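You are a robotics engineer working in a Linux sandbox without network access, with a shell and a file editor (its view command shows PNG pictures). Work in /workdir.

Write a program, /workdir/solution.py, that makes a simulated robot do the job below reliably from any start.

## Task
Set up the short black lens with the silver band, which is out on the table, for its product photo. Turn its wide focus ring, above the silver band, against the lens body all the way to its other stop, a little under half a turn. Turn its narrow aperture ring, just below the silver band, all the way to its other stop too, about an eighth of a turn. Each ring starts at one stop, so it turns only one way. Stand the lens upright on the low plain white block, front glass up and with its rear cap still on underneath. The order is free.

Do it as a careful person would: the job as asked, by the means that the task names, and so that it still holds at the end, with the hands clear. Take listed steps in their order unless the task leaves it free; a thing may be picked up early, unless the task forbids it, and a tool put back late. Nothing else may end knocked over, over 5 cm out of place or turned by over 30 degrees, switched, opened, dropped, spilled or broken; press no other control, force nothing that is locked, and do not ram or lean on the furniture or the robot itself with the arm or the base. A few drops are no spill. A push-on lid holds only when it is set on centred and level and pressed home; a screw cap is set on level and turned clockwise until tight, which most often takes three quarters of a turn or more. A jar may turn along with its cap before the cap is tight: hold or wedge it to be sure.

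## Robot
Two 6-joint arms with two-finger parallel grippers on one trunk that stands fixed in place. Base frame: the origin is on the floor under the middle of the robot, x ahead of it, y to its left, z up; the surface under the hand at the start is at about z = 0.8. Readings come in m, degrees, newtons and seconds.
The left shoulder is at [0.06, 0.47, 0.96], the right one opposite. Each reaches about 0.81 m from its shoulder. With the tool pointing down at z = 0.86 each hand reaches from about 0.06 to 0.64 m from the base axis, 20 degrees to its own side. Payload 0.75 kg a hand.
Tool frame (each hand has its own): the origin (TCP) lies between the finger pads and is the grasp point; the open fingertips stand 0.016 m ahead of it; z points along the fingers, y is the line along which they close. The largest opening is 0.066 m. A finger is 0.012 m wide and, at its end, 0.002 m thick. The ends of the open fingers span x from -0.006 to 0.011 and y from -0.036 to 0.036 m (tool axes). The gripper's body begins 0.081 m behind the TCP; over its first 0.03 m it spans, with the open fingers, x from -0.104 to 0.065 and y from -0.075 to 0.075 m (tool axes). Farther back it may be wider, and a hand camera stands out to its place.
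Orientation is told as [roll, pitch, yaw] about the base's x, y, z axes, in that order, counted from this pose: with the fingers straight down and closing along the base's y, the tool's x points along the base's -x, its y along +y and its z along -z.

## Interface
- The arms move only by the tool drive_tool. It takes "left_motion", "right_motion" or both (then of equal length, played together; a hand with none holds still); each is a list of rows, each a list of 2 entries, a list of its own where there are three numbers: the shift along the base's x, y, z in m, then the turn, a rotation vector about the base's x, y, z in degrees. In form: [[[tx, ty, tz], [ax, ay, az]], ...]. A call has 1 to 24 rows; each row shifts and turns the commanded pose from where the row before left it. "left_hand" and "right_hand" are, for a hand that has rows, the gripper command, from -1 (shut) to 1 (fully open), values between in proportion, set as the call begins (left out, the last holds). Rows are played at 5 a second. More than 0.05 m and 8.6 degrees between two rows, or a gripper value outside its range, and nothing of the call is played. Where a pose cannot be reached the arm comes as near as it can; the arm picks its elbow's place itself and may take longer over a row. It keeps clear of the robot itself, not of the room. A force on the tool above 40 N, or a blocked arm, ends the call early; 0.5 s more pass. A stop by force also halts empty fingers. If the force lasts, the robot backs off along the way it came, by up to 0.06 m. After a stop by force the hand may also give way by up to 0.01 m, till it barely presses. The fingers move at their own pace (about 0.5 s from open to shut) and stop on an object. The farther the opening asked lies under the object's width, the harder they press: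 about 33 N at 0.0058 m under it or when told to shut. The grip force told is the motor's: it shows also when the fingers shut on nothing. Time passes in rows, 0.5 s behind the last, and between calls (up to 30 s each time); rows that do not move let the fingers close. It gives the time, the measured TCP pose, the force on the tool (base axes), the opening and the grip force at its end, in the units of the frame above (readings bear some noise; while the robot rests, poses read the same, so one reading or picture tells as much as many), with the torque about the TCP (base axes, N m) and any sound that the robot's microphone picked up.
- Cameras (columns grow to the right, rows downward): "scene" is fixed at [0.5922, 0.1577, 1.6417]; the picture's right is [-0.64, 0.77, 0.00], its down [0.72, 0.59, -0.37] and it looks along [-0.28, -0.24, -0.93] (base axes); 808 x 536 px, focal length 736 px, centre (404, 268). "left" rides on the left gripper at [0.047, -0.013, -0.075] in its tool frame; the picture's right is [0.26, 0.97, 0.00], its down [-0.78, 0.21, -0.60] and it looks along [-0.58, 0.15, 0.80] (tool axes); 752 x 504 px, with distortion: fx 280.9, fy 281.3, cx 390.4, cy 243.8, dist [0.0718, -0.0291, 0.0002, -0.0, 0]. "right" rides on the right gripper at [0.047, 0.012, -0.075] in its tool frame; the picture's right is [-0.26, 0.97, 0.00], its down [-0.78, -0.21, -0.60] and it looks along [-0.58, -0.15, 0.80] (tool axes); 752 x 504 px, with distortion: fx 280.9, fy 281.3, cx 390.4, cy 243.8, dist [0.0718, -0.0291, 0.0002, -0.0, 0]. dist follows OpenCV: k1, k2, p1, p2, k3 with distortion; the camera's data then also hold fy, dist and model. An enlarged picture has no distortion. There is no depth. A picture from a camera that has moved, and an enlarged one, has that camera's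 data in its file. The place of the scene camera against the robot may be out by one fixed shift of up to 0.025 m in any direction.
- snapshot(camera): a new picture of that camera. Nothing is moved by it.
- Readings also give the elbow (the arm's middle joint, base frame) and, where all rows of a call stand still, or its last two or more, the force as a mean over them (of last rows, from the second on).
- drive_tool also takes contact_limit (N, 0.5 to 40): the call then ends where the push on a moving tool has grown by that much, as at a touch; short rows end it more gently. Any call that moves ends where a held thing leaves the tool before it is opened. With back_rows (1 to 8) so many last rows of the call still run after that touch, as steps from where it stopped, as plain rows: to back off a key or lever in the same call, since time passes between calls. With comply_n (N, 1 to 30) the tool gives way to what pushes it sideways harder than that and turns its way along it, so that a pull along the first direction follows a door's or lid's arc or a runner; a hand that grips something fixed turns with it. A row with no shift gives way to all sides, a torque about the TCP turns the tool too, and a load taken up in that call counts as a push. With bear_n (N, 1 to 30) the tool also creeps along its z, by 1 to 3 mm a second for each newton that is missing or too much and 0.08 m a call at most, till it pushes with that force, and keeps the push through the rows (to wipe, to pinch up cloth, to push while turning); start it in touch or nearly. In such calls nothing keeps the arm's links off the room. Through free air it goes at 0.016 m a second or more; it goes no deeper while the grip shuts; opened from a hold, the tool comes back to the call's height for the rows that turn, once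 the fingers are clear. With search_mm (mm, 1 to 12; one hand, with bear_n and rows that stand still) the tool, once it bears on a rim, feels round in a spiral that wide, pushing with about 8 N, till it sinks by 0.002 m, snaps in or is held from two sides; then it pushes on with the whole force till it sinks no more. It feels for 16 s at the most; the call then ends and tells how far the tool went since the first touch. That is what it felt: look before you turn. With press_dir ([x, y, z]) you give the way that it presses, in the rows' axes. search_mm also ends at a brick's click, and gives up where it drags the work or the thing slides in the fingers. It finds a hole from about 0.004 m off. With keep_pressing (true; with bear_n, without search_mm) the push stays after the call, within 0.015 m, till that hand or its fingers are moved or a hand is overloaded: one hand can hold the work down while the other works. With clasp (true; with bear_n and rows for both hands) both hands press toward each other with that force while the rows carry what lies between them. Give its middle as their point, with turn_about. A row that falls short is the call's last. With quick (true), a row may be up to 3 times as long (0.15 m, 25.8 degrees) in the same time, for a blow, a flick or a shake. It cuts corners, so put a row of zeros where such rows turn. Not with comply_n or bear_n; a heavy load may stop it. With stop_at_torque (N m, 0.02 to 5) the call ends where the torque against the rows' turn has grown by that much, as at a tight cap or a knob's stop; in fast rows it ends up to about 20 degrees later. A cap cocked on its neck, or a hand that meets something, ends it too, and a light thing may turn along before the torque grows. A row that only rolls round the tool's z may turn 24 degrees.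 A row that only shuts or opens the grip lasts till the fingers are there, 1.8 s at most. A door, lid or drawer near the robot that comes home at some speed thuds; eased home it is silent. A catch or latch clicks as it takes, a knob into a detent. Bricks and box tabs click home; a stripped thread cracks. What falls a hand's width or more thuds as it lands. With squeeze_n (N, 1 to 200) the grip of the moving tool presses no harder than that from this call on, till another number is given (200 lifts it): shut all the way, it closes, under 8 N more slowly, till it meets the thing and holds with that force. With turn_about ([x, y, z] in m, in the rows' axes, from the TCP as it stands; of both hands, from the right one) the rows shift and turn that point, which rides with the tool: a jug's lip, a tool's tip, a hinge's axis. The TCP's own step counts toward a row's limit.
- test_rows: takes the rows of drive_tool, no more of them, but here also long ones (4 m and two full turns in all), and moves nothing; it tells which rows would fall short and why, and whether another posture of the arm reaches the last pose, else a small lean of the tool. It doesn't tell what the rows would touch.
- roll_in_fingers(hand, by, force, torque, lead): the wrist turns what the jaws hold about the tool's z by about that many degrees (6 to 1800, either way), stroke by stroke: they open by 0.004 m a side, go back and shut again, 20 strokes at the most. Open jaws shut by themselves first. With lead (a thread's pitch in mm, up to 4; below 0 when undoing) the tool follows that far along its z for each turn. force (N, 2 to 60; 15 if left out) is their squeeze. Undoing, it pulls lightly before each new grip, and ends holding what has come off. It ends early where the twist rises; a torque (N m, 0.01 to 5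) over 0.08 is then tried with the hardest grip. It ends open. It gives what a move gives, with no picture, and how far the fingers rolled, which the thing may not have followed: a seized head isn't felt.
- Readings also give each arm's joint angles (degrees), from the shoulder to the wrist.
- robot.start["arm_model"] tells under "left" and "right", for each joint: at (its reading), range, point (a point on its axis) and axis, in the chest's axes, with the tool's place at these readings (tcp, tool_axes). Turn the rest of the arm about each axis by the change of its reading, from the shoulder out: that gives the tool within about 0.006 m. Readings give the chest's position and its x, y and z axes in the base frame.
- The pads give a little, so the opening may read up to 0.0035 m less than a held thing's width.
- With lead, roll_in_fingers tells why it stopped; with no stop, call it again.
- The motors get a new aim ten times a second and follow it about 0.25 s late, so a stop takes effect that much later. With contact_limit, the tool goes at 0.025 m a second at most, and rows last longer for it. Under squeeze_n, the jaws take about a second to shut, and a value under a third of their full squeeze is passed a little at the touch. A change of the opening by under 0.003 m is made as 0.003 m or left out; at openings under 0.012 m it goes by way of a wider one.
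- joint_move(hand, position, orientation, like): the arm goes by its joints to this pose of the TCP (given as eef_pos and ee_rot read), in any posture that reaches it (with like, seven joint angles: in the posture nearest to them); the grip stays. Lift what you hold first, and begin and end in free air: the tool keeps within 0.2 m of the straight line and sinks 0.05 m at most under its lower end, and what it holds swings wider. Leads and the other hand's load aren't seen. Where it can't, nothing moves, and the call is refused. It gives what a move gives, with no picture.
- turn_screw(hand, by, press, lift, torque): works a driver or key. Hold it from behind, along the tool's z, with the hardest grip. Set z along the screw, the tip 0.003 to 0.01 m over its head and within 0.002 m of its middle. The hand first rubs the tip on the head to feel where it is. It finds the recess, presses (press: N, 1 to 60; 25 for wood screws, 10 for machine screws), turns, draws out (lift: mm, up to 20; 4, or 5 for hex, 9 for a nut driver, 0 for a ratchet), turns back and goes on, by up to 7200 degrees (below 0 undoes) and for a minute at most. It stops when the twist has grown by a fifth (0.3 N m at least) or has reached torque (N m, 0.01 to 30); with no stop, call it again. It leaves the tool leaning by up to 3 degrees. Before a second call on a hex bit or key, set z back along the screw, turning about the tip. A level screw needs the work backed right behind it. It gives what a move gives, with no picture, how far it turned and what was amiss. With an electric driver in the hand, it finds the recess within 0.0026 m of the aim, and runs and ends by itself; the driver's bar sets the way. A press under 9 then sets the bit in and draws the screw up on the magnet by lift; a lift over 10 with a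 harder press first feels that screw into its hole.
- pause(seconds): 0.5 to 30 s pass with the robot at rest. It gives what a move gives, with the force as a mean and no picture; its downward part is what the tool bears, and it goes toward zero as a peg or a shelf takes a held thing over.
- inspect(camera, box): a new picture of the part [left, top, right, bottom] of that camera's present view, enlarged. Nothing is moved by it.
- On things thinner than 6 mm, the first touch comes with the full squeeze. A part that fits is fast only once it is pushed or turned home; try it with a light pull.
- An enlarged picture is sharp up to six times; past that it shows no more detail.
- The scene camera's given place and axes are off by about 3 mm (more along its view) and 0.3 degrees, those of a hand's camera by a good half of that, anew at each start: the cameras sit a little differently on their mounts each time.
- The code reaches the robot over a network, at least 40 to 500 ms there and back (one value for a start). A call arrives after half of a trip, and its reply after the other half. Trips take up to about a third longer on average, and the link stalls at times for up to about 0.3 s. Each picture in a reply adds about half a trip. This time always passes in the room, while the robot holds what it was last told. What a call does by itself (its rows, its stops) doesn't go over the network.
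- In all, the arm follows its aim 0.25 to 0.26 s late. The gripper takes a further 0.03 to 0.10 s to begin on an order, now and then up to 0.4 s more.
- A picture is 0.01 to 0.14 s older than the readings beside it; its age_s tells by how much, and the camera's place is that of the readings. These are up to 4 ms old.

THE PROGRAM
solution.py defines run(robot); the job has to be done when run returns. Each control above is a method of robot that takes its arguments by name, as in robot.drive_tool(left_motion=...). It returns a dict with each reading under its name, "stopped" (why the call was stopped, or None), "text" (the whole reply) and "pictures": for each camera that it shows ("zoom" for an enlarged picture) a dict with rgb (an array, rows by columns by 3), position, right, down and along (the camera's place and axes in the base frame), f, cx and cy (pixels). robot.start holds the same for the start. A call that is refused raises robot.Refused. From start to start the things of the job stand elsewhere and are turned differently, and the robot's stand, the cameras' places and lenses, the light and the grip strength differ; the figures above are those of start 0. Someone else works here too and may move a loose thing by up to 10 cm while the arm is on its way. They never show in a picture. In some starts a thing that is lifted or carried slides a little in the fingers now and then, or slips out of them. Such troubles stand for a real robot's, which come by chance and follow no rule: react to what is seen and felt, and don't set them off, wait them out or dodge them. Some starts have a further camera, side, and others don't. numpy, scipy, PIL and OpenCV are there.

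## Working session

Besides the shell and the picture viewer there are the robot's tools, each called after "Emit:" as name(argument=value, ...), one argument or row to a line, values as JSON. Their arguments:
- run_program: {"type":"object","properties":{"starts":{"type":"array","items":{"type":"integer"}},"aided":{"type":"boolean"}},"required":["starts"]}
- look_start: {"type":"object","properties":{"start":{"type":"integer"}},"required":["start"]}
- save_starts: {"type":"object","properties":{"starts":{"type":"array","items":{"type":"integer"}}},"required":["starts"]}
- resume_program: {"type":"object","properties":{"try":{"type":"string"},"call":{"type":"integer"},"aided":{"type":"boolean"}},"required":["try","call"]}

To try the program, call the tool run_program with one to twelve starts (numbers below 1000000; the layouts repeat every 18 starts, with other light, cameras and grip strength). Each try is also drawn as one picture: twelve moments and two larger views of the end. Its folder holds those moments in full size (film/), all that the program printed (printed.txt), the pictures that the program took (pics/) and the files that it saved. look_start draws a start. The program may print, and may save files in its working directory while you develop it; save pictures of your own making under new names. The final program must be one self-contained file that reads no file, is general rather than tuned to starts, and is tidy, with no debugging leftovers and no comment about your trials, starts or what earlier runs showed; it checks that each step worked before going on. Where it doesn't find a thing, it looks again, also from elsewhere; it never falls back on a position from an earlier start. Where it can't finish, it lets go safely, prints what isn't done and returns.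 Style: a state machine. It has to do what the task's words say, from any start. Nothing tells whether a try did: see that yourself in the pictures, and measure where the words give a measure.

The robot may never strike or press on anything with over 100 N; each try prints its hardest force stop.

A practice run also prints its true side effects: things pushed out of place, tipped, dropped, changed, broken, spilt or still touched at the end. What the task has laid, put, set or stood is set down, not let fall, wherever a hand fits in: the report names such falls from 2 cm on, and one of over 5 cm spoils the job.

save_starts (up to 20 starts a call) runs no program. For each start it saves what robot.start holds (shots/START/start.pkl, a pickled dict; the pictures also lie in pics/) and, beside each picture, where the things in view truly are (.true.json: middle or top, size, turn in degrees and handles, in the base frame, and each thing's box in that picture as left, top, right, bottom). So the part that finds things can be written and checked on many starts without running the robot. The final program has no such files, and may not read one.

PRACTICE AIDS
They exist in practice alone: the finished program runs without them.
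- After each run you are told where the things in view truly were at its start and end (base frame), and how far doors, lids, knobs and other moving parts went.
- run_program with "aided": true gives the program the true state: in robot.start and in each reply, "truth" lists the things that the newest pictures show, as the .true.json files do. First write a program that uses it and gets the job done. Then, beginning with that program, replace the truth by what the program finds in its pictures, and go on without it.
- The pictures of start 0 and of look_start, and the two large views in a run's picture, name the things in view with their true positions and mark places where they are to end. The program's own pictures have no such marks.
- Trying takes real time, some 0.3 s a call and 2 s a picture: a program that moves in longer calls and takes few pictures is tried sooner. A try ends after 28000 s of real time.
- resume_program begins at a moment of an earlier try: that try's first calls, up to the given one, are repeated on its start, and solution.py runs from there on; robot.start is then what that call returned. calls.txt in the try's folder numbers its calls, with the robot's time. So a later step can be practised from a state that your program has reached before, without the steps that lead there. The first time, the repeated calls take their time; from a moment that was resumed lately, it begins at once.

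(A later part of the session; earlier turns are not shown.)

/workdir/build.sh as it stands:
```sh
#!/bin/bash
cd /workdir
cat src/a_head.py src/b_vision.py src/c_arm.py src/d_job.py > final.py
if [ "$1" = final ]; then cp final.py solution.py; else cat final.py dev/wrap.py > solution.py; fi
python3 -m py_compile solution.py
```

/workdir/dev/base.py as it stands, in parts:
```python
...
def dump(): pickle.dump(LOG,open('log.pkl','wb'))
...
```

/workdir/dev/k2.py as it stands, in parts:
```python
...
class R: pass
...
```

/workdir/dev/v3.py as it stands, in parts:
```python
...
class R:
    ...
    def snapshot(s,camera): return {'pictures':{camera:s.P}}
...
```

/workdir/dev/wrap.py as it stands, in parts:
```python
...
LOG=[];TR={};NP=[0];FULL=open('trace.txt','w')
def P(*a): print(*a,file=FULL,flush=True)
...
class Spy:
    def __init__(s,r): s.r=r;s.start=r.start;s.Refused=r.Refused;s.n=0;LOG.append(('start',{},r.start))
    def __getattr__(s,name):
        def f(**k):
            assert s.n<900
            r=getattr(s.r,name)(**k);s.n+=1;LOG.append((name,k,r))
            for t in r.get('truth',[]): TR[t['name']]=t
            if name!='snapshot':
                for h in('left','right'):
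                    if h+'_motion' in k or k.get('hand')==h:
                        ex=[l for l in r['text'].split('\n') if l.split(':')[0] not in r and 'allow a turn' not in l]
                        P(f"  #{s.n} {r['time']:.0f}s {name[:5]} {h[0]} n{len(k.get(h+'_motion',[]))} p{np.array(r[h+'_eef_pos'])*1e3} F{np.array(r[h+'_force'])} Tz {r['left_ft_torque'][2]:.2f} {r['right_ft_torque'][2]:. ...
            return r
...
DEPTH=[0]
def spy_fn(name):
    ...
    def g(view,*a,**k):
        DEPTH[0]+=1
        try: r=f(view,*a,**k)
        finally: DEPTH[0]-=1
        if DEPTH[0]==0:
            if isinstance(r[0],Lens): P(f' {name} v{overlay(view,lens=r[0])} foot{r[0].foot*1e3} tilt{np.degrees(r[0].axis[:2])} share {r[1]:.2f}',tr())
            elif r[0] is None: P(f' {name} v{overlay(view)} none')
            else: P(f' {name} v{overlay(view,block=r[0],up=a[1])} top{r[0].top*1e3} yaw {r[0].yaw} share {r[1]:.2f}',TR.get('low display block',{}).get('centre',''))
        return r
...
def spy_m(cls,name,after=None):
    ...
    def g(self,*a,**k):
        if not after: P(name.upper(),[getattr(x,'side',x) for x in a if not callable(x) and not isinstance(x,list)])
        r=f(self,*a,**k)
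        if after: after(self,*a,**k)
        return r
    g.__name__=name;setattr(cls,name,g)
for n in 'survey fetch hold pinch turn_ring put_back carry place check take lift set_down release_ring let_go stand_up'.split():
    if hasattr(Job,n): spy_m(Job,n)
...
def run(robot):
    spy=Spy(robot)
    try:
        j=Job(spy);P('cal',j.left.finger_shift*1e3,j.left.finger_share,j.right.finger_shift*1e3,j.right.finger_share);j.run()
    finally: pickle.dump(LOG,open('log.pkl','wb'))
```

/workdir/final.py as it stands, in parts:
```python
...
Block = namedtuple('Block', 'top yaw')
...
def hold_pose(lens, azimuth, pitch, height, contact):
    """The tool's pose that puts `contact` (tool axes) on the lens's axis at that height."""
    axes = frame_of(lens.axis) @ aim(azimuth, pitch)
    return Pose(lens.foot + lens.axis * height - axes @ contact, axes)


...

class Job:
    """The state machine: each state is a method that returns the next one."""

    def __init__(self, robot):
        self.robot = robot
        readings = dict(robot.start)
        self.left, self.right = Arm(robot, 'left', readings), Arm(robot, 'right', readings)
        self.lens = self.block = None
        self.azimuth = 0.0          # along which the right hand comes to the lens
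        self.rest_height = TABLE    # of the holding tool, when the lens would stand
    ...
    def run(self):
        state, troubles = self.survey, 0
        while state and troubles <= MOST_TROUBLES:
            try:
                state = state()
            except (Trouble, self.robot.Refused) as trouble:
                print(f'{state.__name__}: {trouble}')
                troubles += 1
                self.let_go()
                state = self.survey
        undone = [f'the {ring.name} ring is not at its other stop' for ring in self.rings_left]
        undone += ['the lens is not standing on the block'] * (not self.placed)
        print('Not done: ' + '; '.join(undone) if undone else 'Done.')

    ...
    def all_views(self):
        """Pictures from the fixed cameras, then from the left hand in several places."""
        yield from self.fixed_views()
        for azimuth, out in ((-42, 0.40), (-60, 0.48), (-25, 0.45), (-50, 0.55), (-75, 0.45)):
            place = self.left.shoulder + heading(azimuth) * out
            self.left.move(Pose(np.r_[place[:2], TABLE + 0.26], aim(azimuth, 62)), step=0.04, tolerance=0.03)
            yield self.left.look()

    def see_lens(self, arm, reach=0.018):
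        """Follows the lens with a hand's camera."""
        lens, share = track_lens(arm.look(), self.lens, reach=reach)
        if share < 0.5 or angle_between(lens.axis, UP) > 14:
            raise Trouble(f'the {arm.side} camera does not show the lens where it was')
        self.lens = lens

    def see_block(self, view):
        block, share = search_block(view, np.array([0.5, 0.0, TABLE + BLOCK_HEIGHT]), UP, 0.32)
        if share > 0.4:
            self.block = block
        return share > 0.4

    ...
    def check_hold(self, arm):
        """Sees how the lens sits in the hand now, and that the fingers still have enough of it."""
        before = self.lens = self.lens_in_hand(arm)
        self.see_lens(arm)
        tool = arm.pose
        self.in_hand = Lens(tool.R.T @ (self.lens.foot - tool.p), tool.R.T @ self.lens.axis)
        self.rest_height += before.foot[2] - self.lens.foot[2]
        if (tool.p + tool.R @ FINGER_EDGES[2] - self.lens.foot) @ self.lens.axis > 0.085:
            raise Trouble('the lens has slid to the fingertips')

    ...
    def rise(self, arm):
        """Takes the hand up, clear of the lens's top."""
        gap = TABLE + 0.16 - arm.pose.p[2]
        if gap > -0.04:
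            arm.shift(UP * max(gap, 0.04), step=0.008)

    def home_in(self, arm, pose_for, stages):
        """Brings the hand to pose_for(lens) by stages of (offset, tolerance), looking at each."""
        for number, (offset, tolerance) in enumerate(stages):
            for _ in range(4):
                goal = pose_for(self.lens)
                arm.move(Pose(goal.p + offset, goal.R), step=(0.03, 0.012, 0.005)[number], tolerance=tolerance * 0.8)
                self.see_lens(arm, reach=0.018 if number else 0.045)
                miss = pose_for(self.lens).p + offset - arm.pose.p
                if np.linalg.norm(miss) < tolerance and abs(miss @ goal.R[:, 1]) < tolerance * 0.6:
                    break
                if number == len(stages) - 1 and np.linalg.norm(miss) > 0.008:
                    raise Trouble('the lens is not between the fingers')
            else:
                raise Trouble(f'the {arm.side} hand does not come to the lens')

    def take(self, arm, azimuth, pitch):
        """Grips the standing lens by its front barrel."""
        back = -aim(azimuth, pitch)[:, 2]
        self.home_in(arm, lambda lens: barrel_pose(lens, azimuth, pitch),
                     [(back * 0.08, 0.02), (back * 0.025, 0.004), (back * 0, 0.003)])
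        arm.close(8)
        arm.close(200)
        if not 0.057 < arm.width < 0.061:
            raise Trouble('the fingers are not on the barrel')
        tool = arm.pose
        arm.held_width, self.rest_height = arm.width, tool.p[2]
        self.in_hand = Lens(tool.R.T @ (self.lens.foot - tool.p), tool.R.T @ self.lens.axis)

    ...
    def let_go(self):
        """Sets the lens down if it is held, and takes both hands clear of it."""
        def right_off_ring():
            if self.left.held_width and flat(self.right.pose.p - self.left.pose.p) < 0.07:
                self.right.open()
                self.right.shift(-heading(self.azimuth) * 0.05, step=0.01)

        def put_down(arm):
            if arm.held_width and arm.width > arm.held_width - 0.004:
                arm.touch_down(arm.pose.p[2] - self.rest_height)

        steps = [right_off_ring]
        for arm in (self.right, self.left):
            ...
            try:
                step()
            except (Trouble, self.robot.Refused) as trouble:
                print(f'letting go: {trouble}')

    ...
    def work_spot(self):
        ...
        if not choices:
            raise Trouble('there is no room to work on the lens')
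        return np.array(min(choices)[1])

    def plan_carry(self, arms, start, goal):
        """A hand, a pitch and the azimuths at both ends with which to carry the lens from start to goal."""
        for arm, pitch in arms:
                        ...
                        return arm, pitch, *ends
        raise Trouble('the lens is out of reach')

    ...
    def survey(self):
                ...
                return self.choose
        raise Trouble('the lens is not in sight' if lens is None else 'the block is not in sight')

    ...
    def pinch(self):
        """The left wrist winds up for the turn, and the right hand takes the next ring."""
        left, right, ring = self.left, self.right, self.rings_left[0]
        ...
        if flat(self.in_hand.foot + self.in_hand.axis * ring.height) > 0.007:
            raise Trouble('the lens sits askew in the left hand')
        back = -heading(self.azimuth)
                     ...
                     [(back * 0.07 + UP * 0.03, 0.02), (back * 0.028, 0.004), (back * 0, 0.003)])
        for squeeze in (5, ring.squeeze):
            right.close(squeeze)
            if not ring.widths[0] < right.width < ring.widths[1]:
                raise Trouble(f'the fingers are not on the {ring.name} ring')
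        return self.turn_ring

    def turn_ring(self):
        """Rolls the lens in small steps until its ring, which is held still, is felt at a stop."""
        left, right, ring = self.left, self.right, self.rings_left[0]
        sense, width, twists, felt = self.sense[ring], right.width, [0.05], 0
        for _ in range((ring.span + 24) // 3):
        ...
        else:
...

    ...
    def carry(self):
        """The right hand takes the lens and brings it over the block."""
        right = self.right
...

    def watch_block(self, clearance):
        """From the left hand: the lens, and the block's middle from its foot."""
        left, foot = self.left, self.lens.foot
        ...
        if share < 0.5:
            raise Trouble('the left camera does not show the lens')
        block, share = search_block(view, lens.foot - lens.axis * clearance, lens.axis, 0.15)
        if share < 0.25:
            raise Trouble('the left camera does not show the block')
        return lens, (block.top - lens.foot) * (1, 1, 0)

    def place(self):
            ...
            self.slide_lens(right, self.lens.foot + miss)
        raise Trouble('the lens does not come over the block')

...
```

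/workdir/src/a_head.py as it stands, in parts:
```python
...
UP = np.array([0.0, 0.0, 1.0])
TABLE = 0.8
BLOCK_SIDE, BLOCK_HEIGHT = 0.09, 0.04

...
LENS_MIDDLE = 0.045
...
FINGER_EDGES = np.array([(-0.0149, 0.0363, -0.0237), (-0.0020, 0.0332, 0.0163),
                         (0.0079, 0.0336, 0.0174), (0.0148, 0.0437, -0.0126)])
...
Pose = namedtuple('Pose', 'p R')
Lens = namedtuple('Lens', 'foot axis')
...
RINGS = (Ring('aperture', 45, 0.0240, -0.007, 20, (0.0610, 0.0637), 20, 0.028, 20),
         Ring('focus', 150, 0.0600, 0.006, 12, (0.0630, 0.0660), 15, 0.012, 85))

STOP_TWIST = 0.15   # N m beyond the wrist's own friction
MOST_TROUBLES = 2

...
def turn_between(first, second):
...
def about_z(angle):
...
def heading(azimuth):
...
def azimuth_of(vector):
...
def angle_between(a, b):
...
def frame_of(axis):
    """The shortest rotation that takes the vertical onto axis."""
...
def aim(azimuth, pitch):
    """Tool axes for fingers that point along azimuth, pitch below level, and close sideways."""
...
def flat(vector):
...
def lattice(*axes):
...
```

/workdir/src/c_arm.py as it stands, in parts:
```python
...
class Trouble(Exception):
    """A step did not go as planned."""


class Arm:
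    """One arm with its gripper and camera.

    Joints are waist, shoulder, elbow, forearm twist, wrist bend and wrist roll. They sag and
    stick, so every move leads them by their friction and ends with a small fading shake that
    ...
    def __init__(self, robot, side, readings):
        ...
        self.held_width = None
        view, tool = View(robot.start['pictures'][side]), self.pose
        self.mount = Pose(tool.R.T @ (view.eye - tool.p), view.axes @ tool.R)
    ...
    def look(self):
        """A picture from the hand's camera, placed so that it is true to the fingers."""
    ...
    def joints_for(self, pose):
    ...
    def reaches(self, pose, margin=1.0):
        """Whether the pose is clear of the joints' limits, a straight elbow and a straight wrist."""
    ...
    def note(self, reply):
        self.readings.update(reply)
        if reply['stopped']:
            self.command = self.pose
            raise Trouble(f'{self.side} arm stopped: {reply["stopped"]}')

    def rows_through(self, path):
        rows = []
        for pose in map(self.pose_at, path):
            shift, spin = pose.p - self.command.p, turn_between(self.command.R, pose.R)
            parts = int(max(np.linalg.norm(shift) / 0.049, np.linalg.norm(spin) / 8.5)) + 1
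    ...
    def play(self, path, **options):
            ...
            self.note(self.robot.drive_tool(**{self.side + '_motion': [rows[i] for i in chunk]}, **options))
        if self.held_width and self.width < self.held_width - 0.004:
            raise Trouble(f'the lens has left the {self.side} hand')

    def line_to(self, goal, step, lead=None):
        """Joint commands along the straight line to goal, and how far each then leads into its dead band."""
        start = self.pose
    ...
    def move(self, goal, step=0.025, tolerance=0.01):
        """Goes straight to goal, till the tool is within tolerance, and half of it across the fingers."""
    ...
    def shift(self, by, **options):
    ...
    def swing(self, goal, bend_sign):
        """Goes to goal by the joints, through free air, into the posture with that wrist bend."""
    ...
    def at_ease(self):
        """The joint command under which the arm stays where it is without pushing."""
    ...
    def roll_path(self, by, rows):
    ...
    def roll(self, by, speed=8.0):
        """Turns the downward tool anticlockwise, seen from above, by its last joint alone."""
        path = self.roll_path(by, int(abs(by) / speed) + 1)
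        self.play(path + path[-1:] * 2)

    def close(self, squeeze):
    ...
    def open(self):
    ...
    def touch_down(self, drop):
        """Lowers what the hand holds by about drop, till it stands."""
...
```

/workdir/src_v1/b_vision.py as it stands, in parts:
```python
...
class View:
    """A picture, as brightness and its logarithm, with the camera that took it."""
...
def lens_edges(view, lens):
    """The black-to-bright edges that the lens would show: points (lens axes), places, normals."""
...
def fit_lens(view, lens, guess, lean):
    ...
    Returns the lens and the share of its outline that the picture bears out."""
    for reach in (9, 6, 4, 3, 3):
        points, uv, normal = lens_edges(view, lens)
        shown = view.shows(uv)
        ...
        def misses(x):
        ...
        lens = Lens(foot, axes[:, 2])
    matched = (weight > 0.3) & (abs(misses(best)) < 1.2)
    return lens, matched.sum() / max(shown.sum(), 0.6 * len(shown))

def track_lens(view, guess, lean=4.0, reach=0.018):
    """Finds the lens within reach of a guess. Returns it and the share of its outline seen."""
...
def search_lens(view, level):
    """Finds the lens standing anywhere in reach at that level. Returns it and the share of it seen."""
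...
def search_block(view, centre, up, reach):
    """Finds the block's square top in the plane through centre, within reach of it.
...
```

View /workdir/pics/a.jpg

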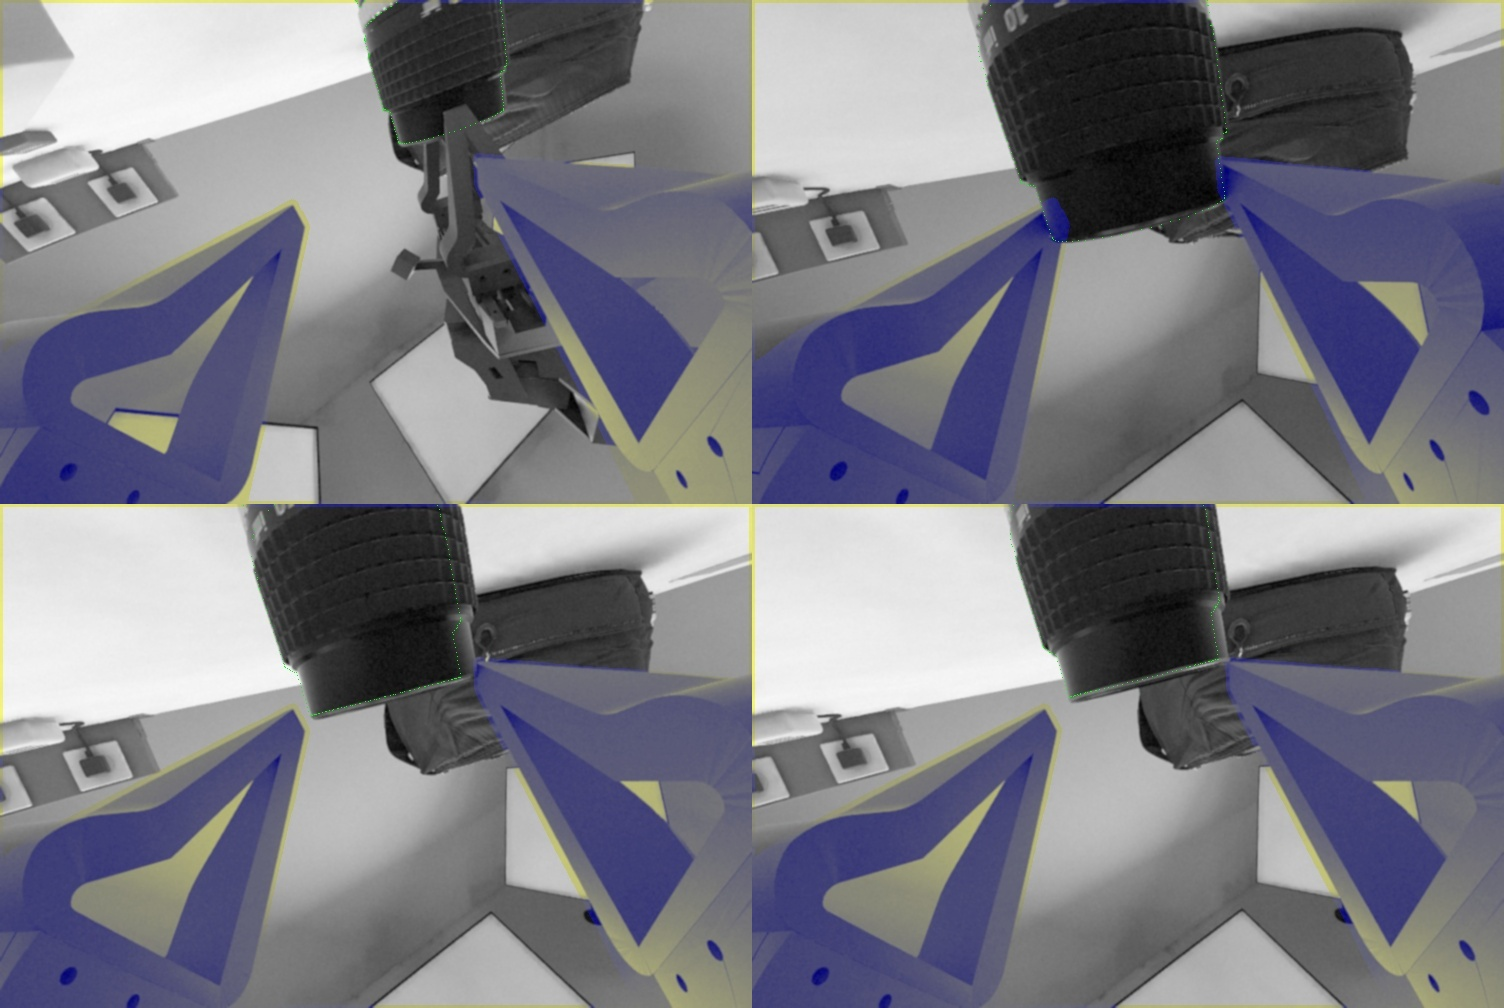

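```bash
cd /workdir; python3 - <<'E'
p='src/b_vision.py';s=open(p).read()
s=s.replace("""    for reach in (9, 6, 4, 3, 3):
        points, uv, normal = lens_edges(view, lens)""","""    zoom = max(1.0, view.focal[0] / np.linalg.norm(lens.foot + lens.axis * LENS_MIDDLE - view.eye) / 1800)
    for reach in np.round(np.array([9, 6, 4, 2.5, 2.5]) * zoom + 0.1):
        points, uv, normal = lens_edges(view, lens)""")
s=s.replace("(abs(misses(best)) < 1.2)\n","(abs(misses(best)) < 1.2 * zoom)\n")
open(p,'w').write(s)

p='src/c_arm.py';s=open(p).read()
s=s.replace('''    """A step did not go as planned."""

''','''    """A step did not go as planned."""


class Stopped(Trouble):
    """The robot ended a move early."""

''')
s=s.replace('''        self.readings.update(reply)
        if reply['stopped']:
            self.command = self.pose
            raise Trouble(f'{self.side} arm stopped: {reply["stopped"]}')
''','''        self.readings.update(reply)
        if reply['stopped']:
            self.command = self.pose
        if self.held_width and self.width < self.held_width - 0.004:
            self.held_width = None
            raise Trouble(f'the lens has left the {self.side} hand')
        if reply['stopped']:
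            raise Stopped(reply['stopped'])
''')
s=s.replace('''        if self.held_width and self.width < self.held_width - 0.004:
            raise Trouble(f'the lens has left the {self.side} hand')

    def line_to''','''
    def line_to''')
s=s.replace('''        """Turns the downward tool anticlockwise, seen from above, by its last joint alone."""
        path = self.roll_path(by, int(abs(by) / speed) + 1)
        self.play(path + path[-1:] * 2)
''','''        """Turns the downward tool anticlockwise, seen from above, by its last joint. Returns how far it went."""
        before, path = self.joints_for(self.pose)[5], self.roll_path(by, int(abs(by) / speed) + 1)
        try:
            self.play(path + path[-1:] * 2)
        except Stopped:
            self.play([self.at_ease()] * 2)
        return before - self.joints_for(self.pose)[5]
''')
open(p,'w').write(s)
E
cat > src/d_job.py <<'E'
# ---------------------------------------------------------------- the job

def hold_pose(lens, azimuth, pitch, height, contact):
    """The tool's pose that puts `contact` (tool axes) on the lens's axis at that height."""
    axes = frame_of(lens.axis) @ aim(azimuth, pitch)
    return Pose(lens.foot + lens.axis * height - axes @ contact, axes)


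def barrel_pose(lens, azimuth, pitch):
    return hold_pose(lens, azimuth, pitch, 0.0835, (0.001 if pitch == 90 else 0.0027, 0, 0.011))


def ring_pose(lens, azimuth, ring):
    """The fingertips' upper corners lie on the ring, beside its widest place."""
    short = Lens(lens.foot - heading(azimuth) * ring.short, lens.axis)
    return hold_pose(short, azimuth, ring.pitch, ring.height, FINGER_EDGES[1] * (1, 0, 1))


def at_level(point, level):
    return np.r_[point[:2], level]


def distance_to_line(point, start, end):
    way = (end - start) * (1, 1, 0)
    return flat(start + way * np.clip((point - start) @ way / (way @ way + 1e-9), 0, 1) - point)


class Job:
    """The state machine: each state is a method that returns the next one."""

    def __init__(self, robot):
        self.robot = robot
        readings = dict(robot.start)
        self.left, self.right = Arm(robot, 'left', readings), Arm(robot, 'right', readings)
        self.lens = self.block = None
        self.level = TABLE          # of the surface under the lens
        self.first_foot = None      # where the lens was found first
        self.azimuth = 0.0          # along which the right hand comes to the rings
        self.rest_height = TABLE    # of the holding tool, when the lens would stand
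        self.upright = UP           # the lens's axis as it stood, in the holding arm's readings
        self.in_hand = None         # the lens in the holding tool's axes
        self.progress = [Progress(ring) for ring in RINGS]
        self.placed = False

    def run(self):
        state, troubles = self.survey, 0
        while state and troubles <= MOST_TROUBLES:
            try:
                state = state()
            except (Trouble, self.robot.Refused) as trouble:
                print(f'{state.__name__}: {trouble}')
                troubles += 1
                self.let_go()
                state = self.survey
        undone = [f'the {part.ring.name} ring is not at its other stop' for part in self.progress if not part.done]
        undone += ['the lens is not standing on the block'] * (not self.placed)
        print('Not done: ' + '; '.join(undone) if undone else 'Done.')

    @property
    def next_ring(self):
        return next((part for part in self.progress if not part.done and part.pinches < MOST_PINCHES), None)

    # seeing

    def fixed_views(self):
        for camera in ('scene', 'side'):
            if camera in self.robot.start['pictures']:
                yield View(self.robot.snapshot(camera=camera)['pictures'][camera])

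    def all_views(self):
        """Pictures from the fixed cameras, then from the left hand in several places."""
        yield from self.fixed_views()
        for azimuth, out in ((-42, 0.40), (-60, 0.48), (-25, 0.45), (-50, 0.55), (-75, 0.45)):
            place = self.left.shoulder + heading(azimuth) * out
            self.left.move(Pose(at_level(place, TABLE + 0.26), aim(azimuth, 62)), step=0.04, tolerance=0.03)
            yield self.left.look()

    def see_lens(self, arm, reach=0.018):
        """Follows the lens with a hand's camera. Returns whether that shows it."""
        lens, share = track_lens(arm.look(), self.lens, reach=reach)
        seen = share > 0.45 and angle_between(lens.axis, UP) < 16
        if seen:
            self.lens = lens
        return seen

    def see_block(self, view):
        block, share = search_block(view, np.array([0.5, 0.0, TABLE + BLOCK_HEIGHT]), UP, 0.32)
        if share > 0.4:
            self.block = block
        return share > 0.4

    def lens_in_hand(self, arm):
        tool = arm.pose
        return Lens(tool.p + tool.R @ self.in_hand.foot, tool.R @ self.in_hand.axis)

    def note_hold(self, arm):
        tool = arm.pose
        self.in_hand = Lens(tool.R.T @ (self.lens.foot - tool.p), tool.R.T @ self.lens.axis)

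    def check_hold(self, arm):
        """Sees how the lens sits in the hand now, and that the fingers still have enough of it."""
        before = self.lens = self.lens_in_hand(arm)
        if self.see_lens(arm):
            self.note_hold(arm)
            self.rest_height += before.foot[2] - self.lens.foot[2]
        if (FINGER_EDGES[2] * (1, 0, 1) - self.in_hand.foot) @ self.in_hand.axis > 0.085:
            raise Trouble('the lens has slid to the fingertips')

    # moving

    def park(self, arm):
        side = np.sign(arm.shoulder[1])
        azimuth, out, height, pitch = (-48, 0.34, 0.27, 75) if side > 0 else (42, 0.40, 0.23, 10)
        goal = Pose(at_level(arm.shoulder + heading(azimuth) * out, TABLE + height), aim(azimuth, pitch))
        if np.linalg.norm(arm.pose.p - goal.p) > 0.03 or np.linalg.norm(turn_between(arm.pose.R, goal.R)) > 8:
            arm.swing(goal, int(side))

    def rise(self, arm):
        """Takes the hand up, clear of the lens's top."""
        gap = self.level + 0.15 - arm.pose.p[2]
        if gap > 0:
            arm.shift(UP * gap, step=0.008)

    def home_in(self, arm, pose_for, offsets):
        """Brings the hand to pose_for(lens) by way of two offsets, and looks at each place."""
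        stages = ((offsets[0], 0.03, 0.02, 0.045), (offsets[1], 0.012, 0.004, 0.018), (0, 0.005, 0.003, 0.012))
        for stage, (offset, step, tolerance, reach) in enumerate(stages):
            for attempt in range(4):
                goal = pose_for(self.lens)
                arm.move(Pose(goal.p + offset, goal.R), step=step, tolerance=tolerance * 0.8)
                if not self.see_lens(arm, reach):
                    raise Trouble(f'the {arm.side} camera does not show the lens where it was')
                miss = pose_for(self.lens).p + offset - arm.pose.p
                if max(np.linalg.norm(miss), abs(miss @ goal.R[:, 1]) / 0.6) < tolerance * (1 + attempt / 6):
                    break
                if stage == 2 and np.linalg.norm(miss) > 0.009:
                    raise Trouble('the lens is not between the fingers')
            else:
                raise Trouble(f'the {arm.side} hand does not come to the lens')

    def take(self, arm, azimuth, pitch):
        """Grips the standing lens by its front barrel."""
        if pitch > 45:
            offsets = -aim(azimuth, pitch)[:, 2] * [[0.08], [0.025]]
        else:
            offsets = -heading(azimuth) * [[0.09], [0.04]] + UP * 0.004
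        self.home_in(arm, lambda lens: barrel_pose(lens, azimuth, pitch), offsets)
        arm.close(8)
        arm.close(200)
        if not 0.057 < arm.width < 0.061:
            raise Trouble('the fingers are not on the barrel')
        arm.held_width, self.rest_height, self.upright = arm.width, arm.pose.p[2], self.lens.axis
        self.note_hold(arm)

    def bring(self, arm, clearance, place=None, spin=0.0):
        """Takes the held lens to that clearance over its level, and over that place, upright and spun."""
        tool, lens = arm.pose, self.lens_in_hand(arm)
        lean = angle_between(lens.axis, self.upright)
        axes = about_z(spin) @ (frame_of(self.upright) @ frame_of(lens.axis).T if lean > 5 else np.eye(3)) @ tool.R
        floor = lens.foot[2] - tool.p[2] + self.rest_height
        goal = Pose(at_level(lens.foot if place is None else place, floor + clearance) - axes @ self.in_hand.foot, axes)
        self.rest_height = goal.p[2] - clearance
        arm.move(goal, step=0.008 if place is None else 0.012, tolerance=0.005)
        self.check_hold(arm)

    def set_level(self, level):
        self.rest_height += level - self.level
        self.level = level

    def transfer(self, arm, place, level, spin=0.0):
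        """Carries the lens, just taken, to a little above that place, over the block if need be."""
        start, block = self.lens.foot, self.block.top
        in_the_way = distance_to_line(block, start, place) < min(0.12, flat(block - start) - 0.005)
        height = max(level, self.level, BLOCK_TOP * in_the_way) + CLEARANCE
        self.bring(arm, height - self.level)
        self.set_level(level)
        self.bring(arm, height - level, place, spin)

    def set_down(self, arm):
        arm.touch_down(arm.pose.p[2] - self.rest_height)
        self.lens = self.lens_in_hand(arm)
        arm.open()
        self.rise(arm)

    def release_ring(self, roll=0):
        """Opens the right hand and draws it back. The lens may roll on meanwhile, so that a brushing
        finger can only turn the ring toward its new stop."""
        left, right = self.left, self.right
        left.play([left.at_ease()] * 2)
        right.open()
        start = right.pose
        rows = right.rows_through(right.line_to(Pose(start.p - heading(self.azimuth) * 0.012, start.R), 0.0025)[0])
        reply = self.robot.drive_tool(right_motion=rows, left_motion=left.rows_through(left.roll_path(roll, len(rows))))
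        right.note(reply)
        left.note(reply)
        right.shift(-heading(self.azimuth) * 0.04, step=0.01)

    def let_go(self):
        """Sets the lens down if it is held, and takes both hands clear of it."""
        def right_off_ring():
            if not self.right.held_width and flat(self.right.pose.p - self.left.pose.p) < 0.07:
                self.right.open()
                self.right.shift(-heading(self.azimuth) * 0.06, step=0.01)

        def put_down(arm):
            if arm.held_width:
                arm.touch_down(arm.pose.p[2] - self.rest_height)

        steps = [right_off_ring]
        for arm in (self.right, self.left):
            steps += [lambda arm=arm: put_down(arm), arm.open, lambda arm=arm: self.rise(arm)]
        for step in steps + [lambda: self.park(self.right), lambda: self.park(self.left)]:
            try:
                step()
            except (Trouble, self.robot.Refused) as trouble:
                print(f'letting go: {trouble}')

    # planning

    def best_azimuth(self, foot):
        """The right hand's best way to the rings of a lens at foot, as (cost, azimuth); None if there is none.

        The camera under that hand has to pass beside the block."""
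        lens, choices = Lens(at_level(foot, TABLE + 0.02), UP), []
        for azimuth in range(0, 61, 10):
            way = heading(azimuth)
            room = distance_to_line(self.block.top, foot - way * 0.075, foot - way * 0.2)
            poses = [ring_pose(lens, azimuth, ring) for ring in RINGS]
            if room > 0.11 and all(map(self.right.reaches, poses)):
                stretch = max(0, 50 - self.right.joints_for(poses[0])[2])
                choices.append((max(0, 0.15 - room) + abs(azimuth - 40) / 2000 + stretch / 200, azimuth))
        return min(choices, default=None)

    def from_above(self, foot, height):
        return barrel_pose(Lens(at_level(foot, height), UP), 40, 90)

    def work_spot(self):
        """A place near the lens where neither arm has to stretch, well inside the table's edge."""
        foot, choices = self.lens.foot, []
        for spot in lattice(np.arange(0.38, 0.53, 0.01), np.arange(0.02, 0.24, 0.01), [TABLE]):
            pose = self.from_above(spot, TABLE + 0.03)
            way = flat(spot - self.block.top) > 0.125 and self.left.reaches(pose) and self.best_azimuth(spot)
            if way:
                stretch = max(0, 48 - self.left.joints_for(pose)[2])
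                inward = max(0, min(self.first_foot[0], 0.46) - spot[0])
                choices.append((flat(spot - foot) / 2 + way[0] + stretch / 150 + 3 * inward, tuple(spot)))
        if not choices:
            raise Trouble('there is no room to work on the lens')
        return np.array(min(choices)[1])

    def plan_carry(self, arms, start, goal):
        """A hand, a pitch and the azimuths at both ends with which to carry the lens from start to goal."""
        for arm, pitch in arms:
            for swerve in (0, -15, -30, -45) if arm is self.left else (-15, -30, -45, 0):
                for end_swerve in (swerve, -25, -45):
                    ends = np.array([azimuth_of(start - arm.shoulder) + swerve,
                                     azimuth_of(goal - arm.shoulder) + end_swerve])
                    way = [(start + (goal - start) * share + UP * height, ends @ (1 - share, share))
                           for share, height in ((0, 0), (0, 0.07), (0.25, 0), (0.5, 0), (0.75, 0), (1, 0), (1, 0.05))]
                    if all(arm.reaches(barrel_pose(Lens(foot, UP), azimuth, pitch), 0.7) for foot, azimuth in way):
                        return arm, pitch, *ends
        raise Trouble('the lens is out of reach')

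    # states

    def survey(self):
        """With both hands out of the way, finds the lens and the block."""
        self.park(self.right)
        self.park(self.left)
        middle, block_seen = None, False
        for view in self.all_views():
            block_seen = block_seen or self.see_block(view)
            if middle is None:
                lens, share = search_lens(view, TABLE)
                if share > 0.6:
                    eye, middle = view.eye, lens.foot + lens.axis * LENS_MIDDLE
            if middle is not None and self.block:
                on_table, on_block = (at_level(eye + (middle - eye) * (level + LENS_MIDDLE - eye[2]) / (middle - eye)[2],
                                               level) for level in (TABLE, BLOCK_TOP))
                raised = flat(on_block - self.block.top) < 0.05
                if block_seen or raised:
                    self.lens = Lens(on_block if raised else on_table, UP)
                    self.level = self.lens.foot[2]
                    self.first_foot = self.lens.foot if self.first_foot is None else self.first_foot
                    return self.choose
        raise Trouble('the lens is not in sight' if middle is None else 'the block is not in sight')

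    def choose(self):
        if not self.next_ring:
            return self.carry if self.level == TABLE else self.check
        within_reach = self.left.reaches(self.from_above(self.lens.foot, self.level + 0.035), 0.8)
        return self.hold if within_reach else self.fetch

    def fetch(self):
        """Brings the lens to where the left hand can take it from above."""
        spot, seen = self.work_spot(), self.lens.foot
        arms = [(self.left, 70), (self.left, 60), (self.left, 50), (self.right, 25), (self.left, 40), (self.left, 32)]
        arm, pitch, first, last = self.plan_carry(arms, seen, spot)
        self.take(arm, first, pitch)
        self.transfer(arm, spot, TABLE, last - first)
        self.set_down(arm)
        if arm is self.right:
            self.park(arm)
        return self.choose

    def hold(self):
        """The left hand takes the lens from above and holds it over the work spot."""
        spot = self.work_spot()
        self.azimuth = self.best_azimuth(spot)[1]
        self.take(self.left, self.azimuth + 20, 90)
        if flat(spot - self.lens.foot) > 0.02:
            self.transfer(self.left, spot, TABLE)
        return self.pinch

    def pinch(self):
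        """The left wrist winds up for the turn, and the right hand takes the next ring."""
        left, right, part = self.left, self.right, self.next_ring
        ring = part.ring
        part.pinches += 1
        if left.pose.p[2] < self.rest_height + 0.006:
            self.bring(left, ring.lift)
        yaw, roll = azimuth_of(-left.pose.R[:, 0]), left.joints_for(left.command)[5]
        left.roll(min(self.azimuth - part.sense * ring.lead - yaw, roll + 165))
        self.bring(left, ring.lift)
        if flat(self.in_hand.foot + self.in_hand.axis * ring.height) > 0.008:
            raise Trouble('the lens sits askew in the left hand')
        self.home_in(right, lambda lens: ring_pose(lens, self.azimuth, ring),
                     -heading(self.azimuth) * [[0.07], [0.028]] + UP * [[0.008], [0]])
        for squeeze in (5, ring.squeeze):
            right.close(squeeze)
            if not ring.widths[0] < right.width < ring.widths[1]:
                raise Trouble(f'the fingers are not on the {ring.name} ring')
        return self.turn_ring

    def turn_ring(self):
        """Rolls the lens in small steps until its ring, which is held still, is felt at a stop.

        At a stop the wrist's torque rises, or rises a little as the lens begins to roll out of the pinch."""
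        left, right, part = self.left, self.right, self.next_ring
        widths, twists, felt = [right.width], [0.05] * 3, 0
        while felt < 2 and len(widths) < part.ring.span / 3 + 10 and widths[-1] > widths[0] - 0.003:
            rolled = left.roll(part.sense * (2 if felt else 3))
            widths.append(right.width)
            twists.append(-part.sense * left.twist)
            resisted = twists[-1] - np.median(twists) > STOP_TWIST / (3 if widths[-1] < widths[-2] - 0.0002 else 1)
            felt = felt + 1 if resisted else 0
            part.turned += rolled * (not resisted)
        if felt:
            part.note_stop()
        self.release_ring(part.sense * 30 * part.done)
        return self.pinch if self.next_ring else self.put_back

    def put_back(self):
        self.right.shift(-heading(self.azimuth) * 0.03 + UP * 0.05)
        self.check_hold(self.left)
        self.set_down(self.left)
        return self.survey

    def carry(self):
        """The right hand takes the lens and brings it over the block."""
        right, seen = self.right, self.lens.foot
        _, pitch, first, last = self.plan_carry([(right, 32), (right, 25), (right, 18)], seen, self.block.top)
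        self.take(right, first, pitch)
        self.transfer(right, self.block.top + self.lens.foot - seen, BLOCK_TOP, last - first)
        return self.place

    def watch_block(self, clearance):
        """From the left hand: the lens, and the block's middle from its foot."""
        left, foot = self.left, self.lens.foot
        azimuth = azimuth_of(foot - left.shoulder)
        out = min(flat(foot - left.shoulder) - 0.19, 0.57)
        goal = Pose(at_level(left.shoulder + heading(azimuth) * out, TABLE + 0.24), aim(azimuth, 60))
        if np.linalg.norm(left.pose.p - goal.p) > 0.03:
            left.move(goal, step=0.03, tolerance=0.03)
        view = left.look()
        lens, share = track_lens(view, self.lens, reach=0.045)
        if share < 0.5:
            raise Trouble('the left camera does not show the lens')
        block, share = search_block(view, lens.foot - lens.axis * clearance, lens.axis, 0.15)
        if share < 0.25:
            raise Trouble('the left camera does not show the block')
        return lens, (block.top - lens.foot) * (1, 1, 0)

    def place(self):
        right = self.right
        for _ in range(4):
            _, miss = self.watch_block(right.pose.p[2] - self.rest_height)
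            if flat(miss) < 0.006:
                self.set_down(right)
                self.right.shift(-heading(azimuth_of(self.right.pose.R[:, 2])) * 0.08 + UP * 0.03)
                return self.check
            self.bring(right, CLEARANCE, self.lens.foot + miss)
        raise Trouble('the lens does not come over the block')

    def check(self):
        """Sees that the lens stands in the block's middle."""
        lens, miss = self.watch_block(0)
        self.park(self.right)
        self.park(self.left)
        if angle_between(lens.axis, UP) > 10:
            raise Trouble('the lens does not stand upright')
        self.placed = flat(miss) < 0.014
        return None if self.placed else self.carry


def run(robot):
    Job(robot).run()
E
python3 - <<'E'
p='/workdir/src/d_job.py';s=open(p).read()
s=s.replace('''class Job:
''','''class Progress:
    """How far the work on a ring has come."""

    def __init__(self, ring):
        self.ring = ring
        self.sense = -1     # the way the lens is to roll in the ring
        self.turned = 0.0   # how far it has rolled freely
        self.pinches = 0
        self.doubted = self.done = False

    def note_stop(self):
        """A stop at once is the one the ring began at. One that comes early is felt for a second time."""
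        travel = self.turned * self.sense
        if travel < self.ring.span / 3:
            self.sense = -self.sense
        elif travel > self.ring.span - 14 or self.doubted:
            self.done = True
        else:
            self.doubted = True


class Job:
''')
s=s.replace("""        ring = part.ring
        part.pinches += 1
""","""        ring = part.ring
""").replace("""        for squeeze in (5, ring.squeeze):
""","""        for squeeze in (5, ring.squeeze):
""").replace("""        if felt:
            part.note_stop()
""","""        part.pinches += 1
        if felt:
            part.note_stop()
""")
open(p,'w').write(s)
p='/workdir/src/a_head.py';s=open(p).read()
s=s.replace("BLOCK_SIDE, BLOCK_HEIGHT = 0.09, 0.04","BLOCK_SIDE, BLOCK_TOP = 0.09, TABLE + 0.04\nCLEARANCE = 0.013   # under the lens while it is carried")
s=s.replace("(0.0630, 0.0660), 15","(0.0625, 0.0665), 15").replace("MOST_TROUBLES = 2","MOST_PINCHES = 6\nMOST_TROUBLES = 3")
open(p,'w').write(s)
p='/workdir/src/d_job.py';s=open(p).read()
s=s.replace("TABLE + BLOCK_HEIGHT","BLOCK_TOP")
open(p,'w').write(s)
p='/workdir/dev/wrap.py';s=open(p).read()
s=s.replace("take lift set_down","take bring transfer set_down")
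s=s.replace("s.n+=1;LOG.append((name,k,r))","s.n+=1;LOG.append((name,k,{a:b for a,b in r.items() if a!='pictures'}))").replace("LOG.append(('start',{},r.start))","LOG.append(('start',{},{a:b for a,b in r.start.items() if a!='pictures'}))")
s=s.replace("        if DEPTH[0]==0:\n","        if DEPTH[0]==0:\n            FITS.append((name,NP[0]+1,dict(vars(view),light=view.light.astype('float16'),gray=None,clear=np.packbits(view.clear)),[tuple(x) if isinstance(x,tuple) else x for x in a],k,(None if r[0] is None else tuple(r[0]),r[1])))\n").replace("LOG=[];","LOG=[];FITS=[];")
s=s.replace("finally: pickle.dump(LOG,open('log.pkl','wb'))","finally: pickle.dump(LOG,open('log.pkl','wb'));pickle.dump(FITS,open('fits.pkl','wb'))")
s=s.replace("P(name.upper(),[getattr(x,'side',x) for x in a if not callable(x) and not isinstance(x,list)])","P(name.upper(),*[getattr(x,'side',None) or np.round(x,3).tolist() for x in a if not callable(x) and not isinstance(x,list)])")
open(p,'w').write(s)
E
./build.sh; cat dev/k2.py; df -h /workdir | tail -1; du -sh runs
```

```text
exec(open('final.py').read())
import pickle,json,glob,time
np.set_printoptions(precision=3,suppress=True,linewidth=200)
class R: pass
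for s in range(18):
    r=R();r.start=pickle.load(open(f'shots/{s}/start.pkl','rb'));j=Job(r);T={}
    for f in glob.glob(f'shots/{s}/pics/*.true.json'):
        for t in json.load(open(f))['things']: T[t['name']]=t
    if s==0:
        for a in(j.left,j.right): q=a.joints_for(a.pose);print(q,r.start[a.side+'_joint angles'],a.pose_at(q).p-a.pose.p,a.sense,a.upper,a.fore,a.hand)
    j.right.bend_sign=-1
    j.lens=Lens(np.array(T['fixed telephoto lens']['centre'])-[0,0,.048],UP);j.block=Block(np.array(T['low display block']['centre'])+[0,0,.02],0)
    t0=time.time();o=f'{s:2d} L{j.lens.foot[:2]} B{j.block.top[:2]} '
    if not j.workable(j.lens.foot,.8):
        spot=j.work_spot();a,p,f,l=j.plan_carry([(j.left,70),(j.left,60),(j.left,50),(j.right,25),(j.left,40),(j.left,32)],j.lens.foot,spot)
        o+=f'spot{spot[:2]} {a.side} {p} {f:.0f} {l:.0f} ';j.lens=Lens(spot,UP)
    c,az=j.best_azimuth(j.lens.foot);o+=f'az {az} room {j.room_beside_block(j.lens.foot,az):.3f} '
    a,p,f,l=j.plan_carry([(j.right,25),(j.right,18)],j.lens.foot,j.block.top);o+=f'carry {p} {f:.0f} {l:.0f}'
    print(o,np.round(j.right.joints_for(ring_pose(j.lens,az,RINGS[0]))),'%.1fs'%(time.time()-t0))
/dev/vda        252G  2.1G   80G   3% /
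636M	runs
```

```bash
cd /workdir; rm -f runs/00*/log.pkl runs/01[01]*/log.pkl; cat > dev/k2.py <<'E'
exec(open('final.py').read())
import pickle,json,glob,time
np.set_printoptions(precision=3,suppress=True,linewidth=200)
class R: pass
for s in range(18):
    r=R();r.start=pickle.load(open(f'shots/{s}/start.pkl','rb'));j=Job(r);T={}
    for f in glob.glob(f'shots/{s}/pics/*.true.json'):
        for t in json.load(open(f))['things']: T[t['name']]=t
    j.right.bend_sign=-1
    j.lens=Lens(np.array(T['fixed telephoto lens']['centre'])-[0,0,.048],UP);j.block=Block(np.array(T['low display block']['centre'])+[0,0,.02],0);j.first_foot=j.lens.foot
    t0=time.time();o=f'{s:2d} L{j.lens.foot[:2]} B{j.block.top[:2]} '
    spot=j.work_spot();o+=f'spot{spot[:2]} '
    if j.choose().__name__=='fetch':
        a,p,f,l=j.plan_carry([(j.left,70),(j.left,60),(j.left,50),(j.right,25),(j.left,40),(j.left,32)],j.lens.foot,spot)
        o+=f'{a.side} {p} {f:.0f} {l:.0f} '
    j.lens=Lens(spot,UP)
    c,az=j.best_azimuth(j.lens.foot);o+=f'az {az} c {c:.3f} '
    a,p,f,l=j.plan_carry([(j.right,32),(j.right,25),(j.right,18)],j.lens.foot,j.block.top);o+=f'carry {p} {f:.0f} {l:.0f}'
    print(o,np.round(j.right.joints_for(ring_pose(j.lens,az,RINGS[0]))),np.round(j.left.joints_for(j.from_above(spot,.83))[2]),np.round(j.right.joints_for(barrel_pose(j.lens,f,p))[2]),'%.1fs'%(time.time()-t0))
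E
python3 dev/k2.py
```

```text
 0 L[0.49 0.09] B[ 0.509 -0.076] spot[0.46 0.13] left 70 -41 -40 az 40 c 0.000 carry 32 41 26 [ 62.  70.  54.  60. -24. -49.] 49.0 48.0 0.9s
 1 L[0.49 0.04] B[ 0.539 -0.118] spot[0.46 0.13] left 70 -45 -40 az 40 c 0.000 carry 32 41 21 [ 62.  70.  54.  60. -24. -50.] 49.0 48.0 0.9s
 2 L[0.44 0.09] B[ 0.452 -0.107] spot[0.44 0.11] az 40 c 0.000 carry 32 42 28 [ 63.  65.  65.  52. -28. -40.] 50.0 60.0 0.9s
 3 L[0.44 0.09] B[ 0.47  -0.073] spot[0.44 0.11] az 40 c 0.000 carry 32 42 29 [ 63.  65.  64.  52. -28. -40.] 50.0 60.0 0.9s
 4 L[0.54 0.14] B[0.552 0.02 ] spot[0.47 0.14] left 70 -35 -39 az 40 c 0.003 carry 32 41 30 [ 62.  73.  49.  65. -23. -56.] 49.0 41.0 0.8s
 5 L[0.49 0.04] B[ 0.531 -0.127] spot[0.46 0.13] left 70 -45 -40 az 40 c 0.000 carry 32 41 21 [ 62.  70.  54.  60. -24. -49.] 49.0 48.0 0.9s
 6 L[0.49 0.09] B[ 0.514 -0.07 ] spot[0.46 0.13] left 70 -41 -40 az 40 c 0.000 carry 32 41 26 [ 62.  70.  54.  60. -24. -49.] 49.0 48.0 0.8s
 7 L[0.54 0.04] B[ 0.573 -0.118] spot[0.46 0.13] left 60 -42 -40 az 40 c 0.000 carry 32 41 19 [ 62.  70.  54.  60. -24. -49.] 50.0 48.0 0.7s
 8 L[0.44 0.09] B[ 0.465 -0.085] spot[0.44 0.11] az 40 c 0.000 carry 32 42 29 [ 63.  65.  65.  52. -28. -40.] 50.0 60.0 0.8s
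 9 L[0.49 0.09] B[ 0.512 -0.049] spot[0.46 0.13] left 70 -41 -40 az 40 c 0.000 carry 32 41 28 [ 62.  70.  54.  60. -24. -49.] 49.0 48.0 0.9s
10 L[0.44 0.14] B[0.471 0.009] spot[0.44 0.15] az 40 c 0.022 carry 32 43 34 [ 65.  72.  50.  68. -26. -56.] 60.0 45.0 0.4s
11 L[0.49 0.09] B[ 0.532 -0.063] spot[0.46 0.13] left 70 -41 -40 az 40 c 0.000 carry 32 41 26 [ 62.  70.  54.  60. -24. -49.] 49.0 48.0 0.7s
12 L[0.44 0.09] B[ 0.485 -0.04 ] spot[0.44 0.12] az 40 c 0.000 carry 32 42 30 [ 64.  67.  61.  55. -27. -44.] 53.0 56.0 0.6s
13 L[0.49 0.09] B[ 0.531 -0.114] spot[0.46 0.13] left 70 -41 -40 az 40 c 0.000 carry 32 41 22 [ 62.  70.  54.  60. -24. -49.] 49.0 48.0 0.7s
14 L[0.54 0.04] B[ 0.57 -0.1 ] spot[0.46 0.13] left 60 -42 -40 az 40 c 0.000 carry 32 41 21 [ 62.  70.  54.  60. -24. -50.] 50.0 48.0 0.7s
15 L[0.49 0.09] B[ 0.5   -0.087] spot[0.46 0.13] left 70 -41 -40 az 40 c 0.000 carry 32 41 26 [ 62.  70.  54.  60. -24. -49.] 49.0 48.0 0.6s
16 L[0.49 0.04] B[ 0.502 -0.152] spot[0.46 0.13] left 70 -45 -40 az 40 c 0.000 carry 32 41 21 [ 62.  70.  54.  60. -24. -49.] 49.0 48.0 0.7s
17 L[0.54 0.04] B[ 0.584 -0.098] spot[0.46 0.13] left 60 -42 -40 az 40 c 0.000 carry 32 41 20 [ 62.  70.  54.  60. -24. -50.] 49.0 48.0 0.6s
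```

```bash
cd /workdir; sed -i 's/if flat(spot - self.lens.foot) > 0.02:/if flat(spot - self.lens.foot) > 0.012:/' src/d_job.py; ./build.sh
```

```text
(no output)
```

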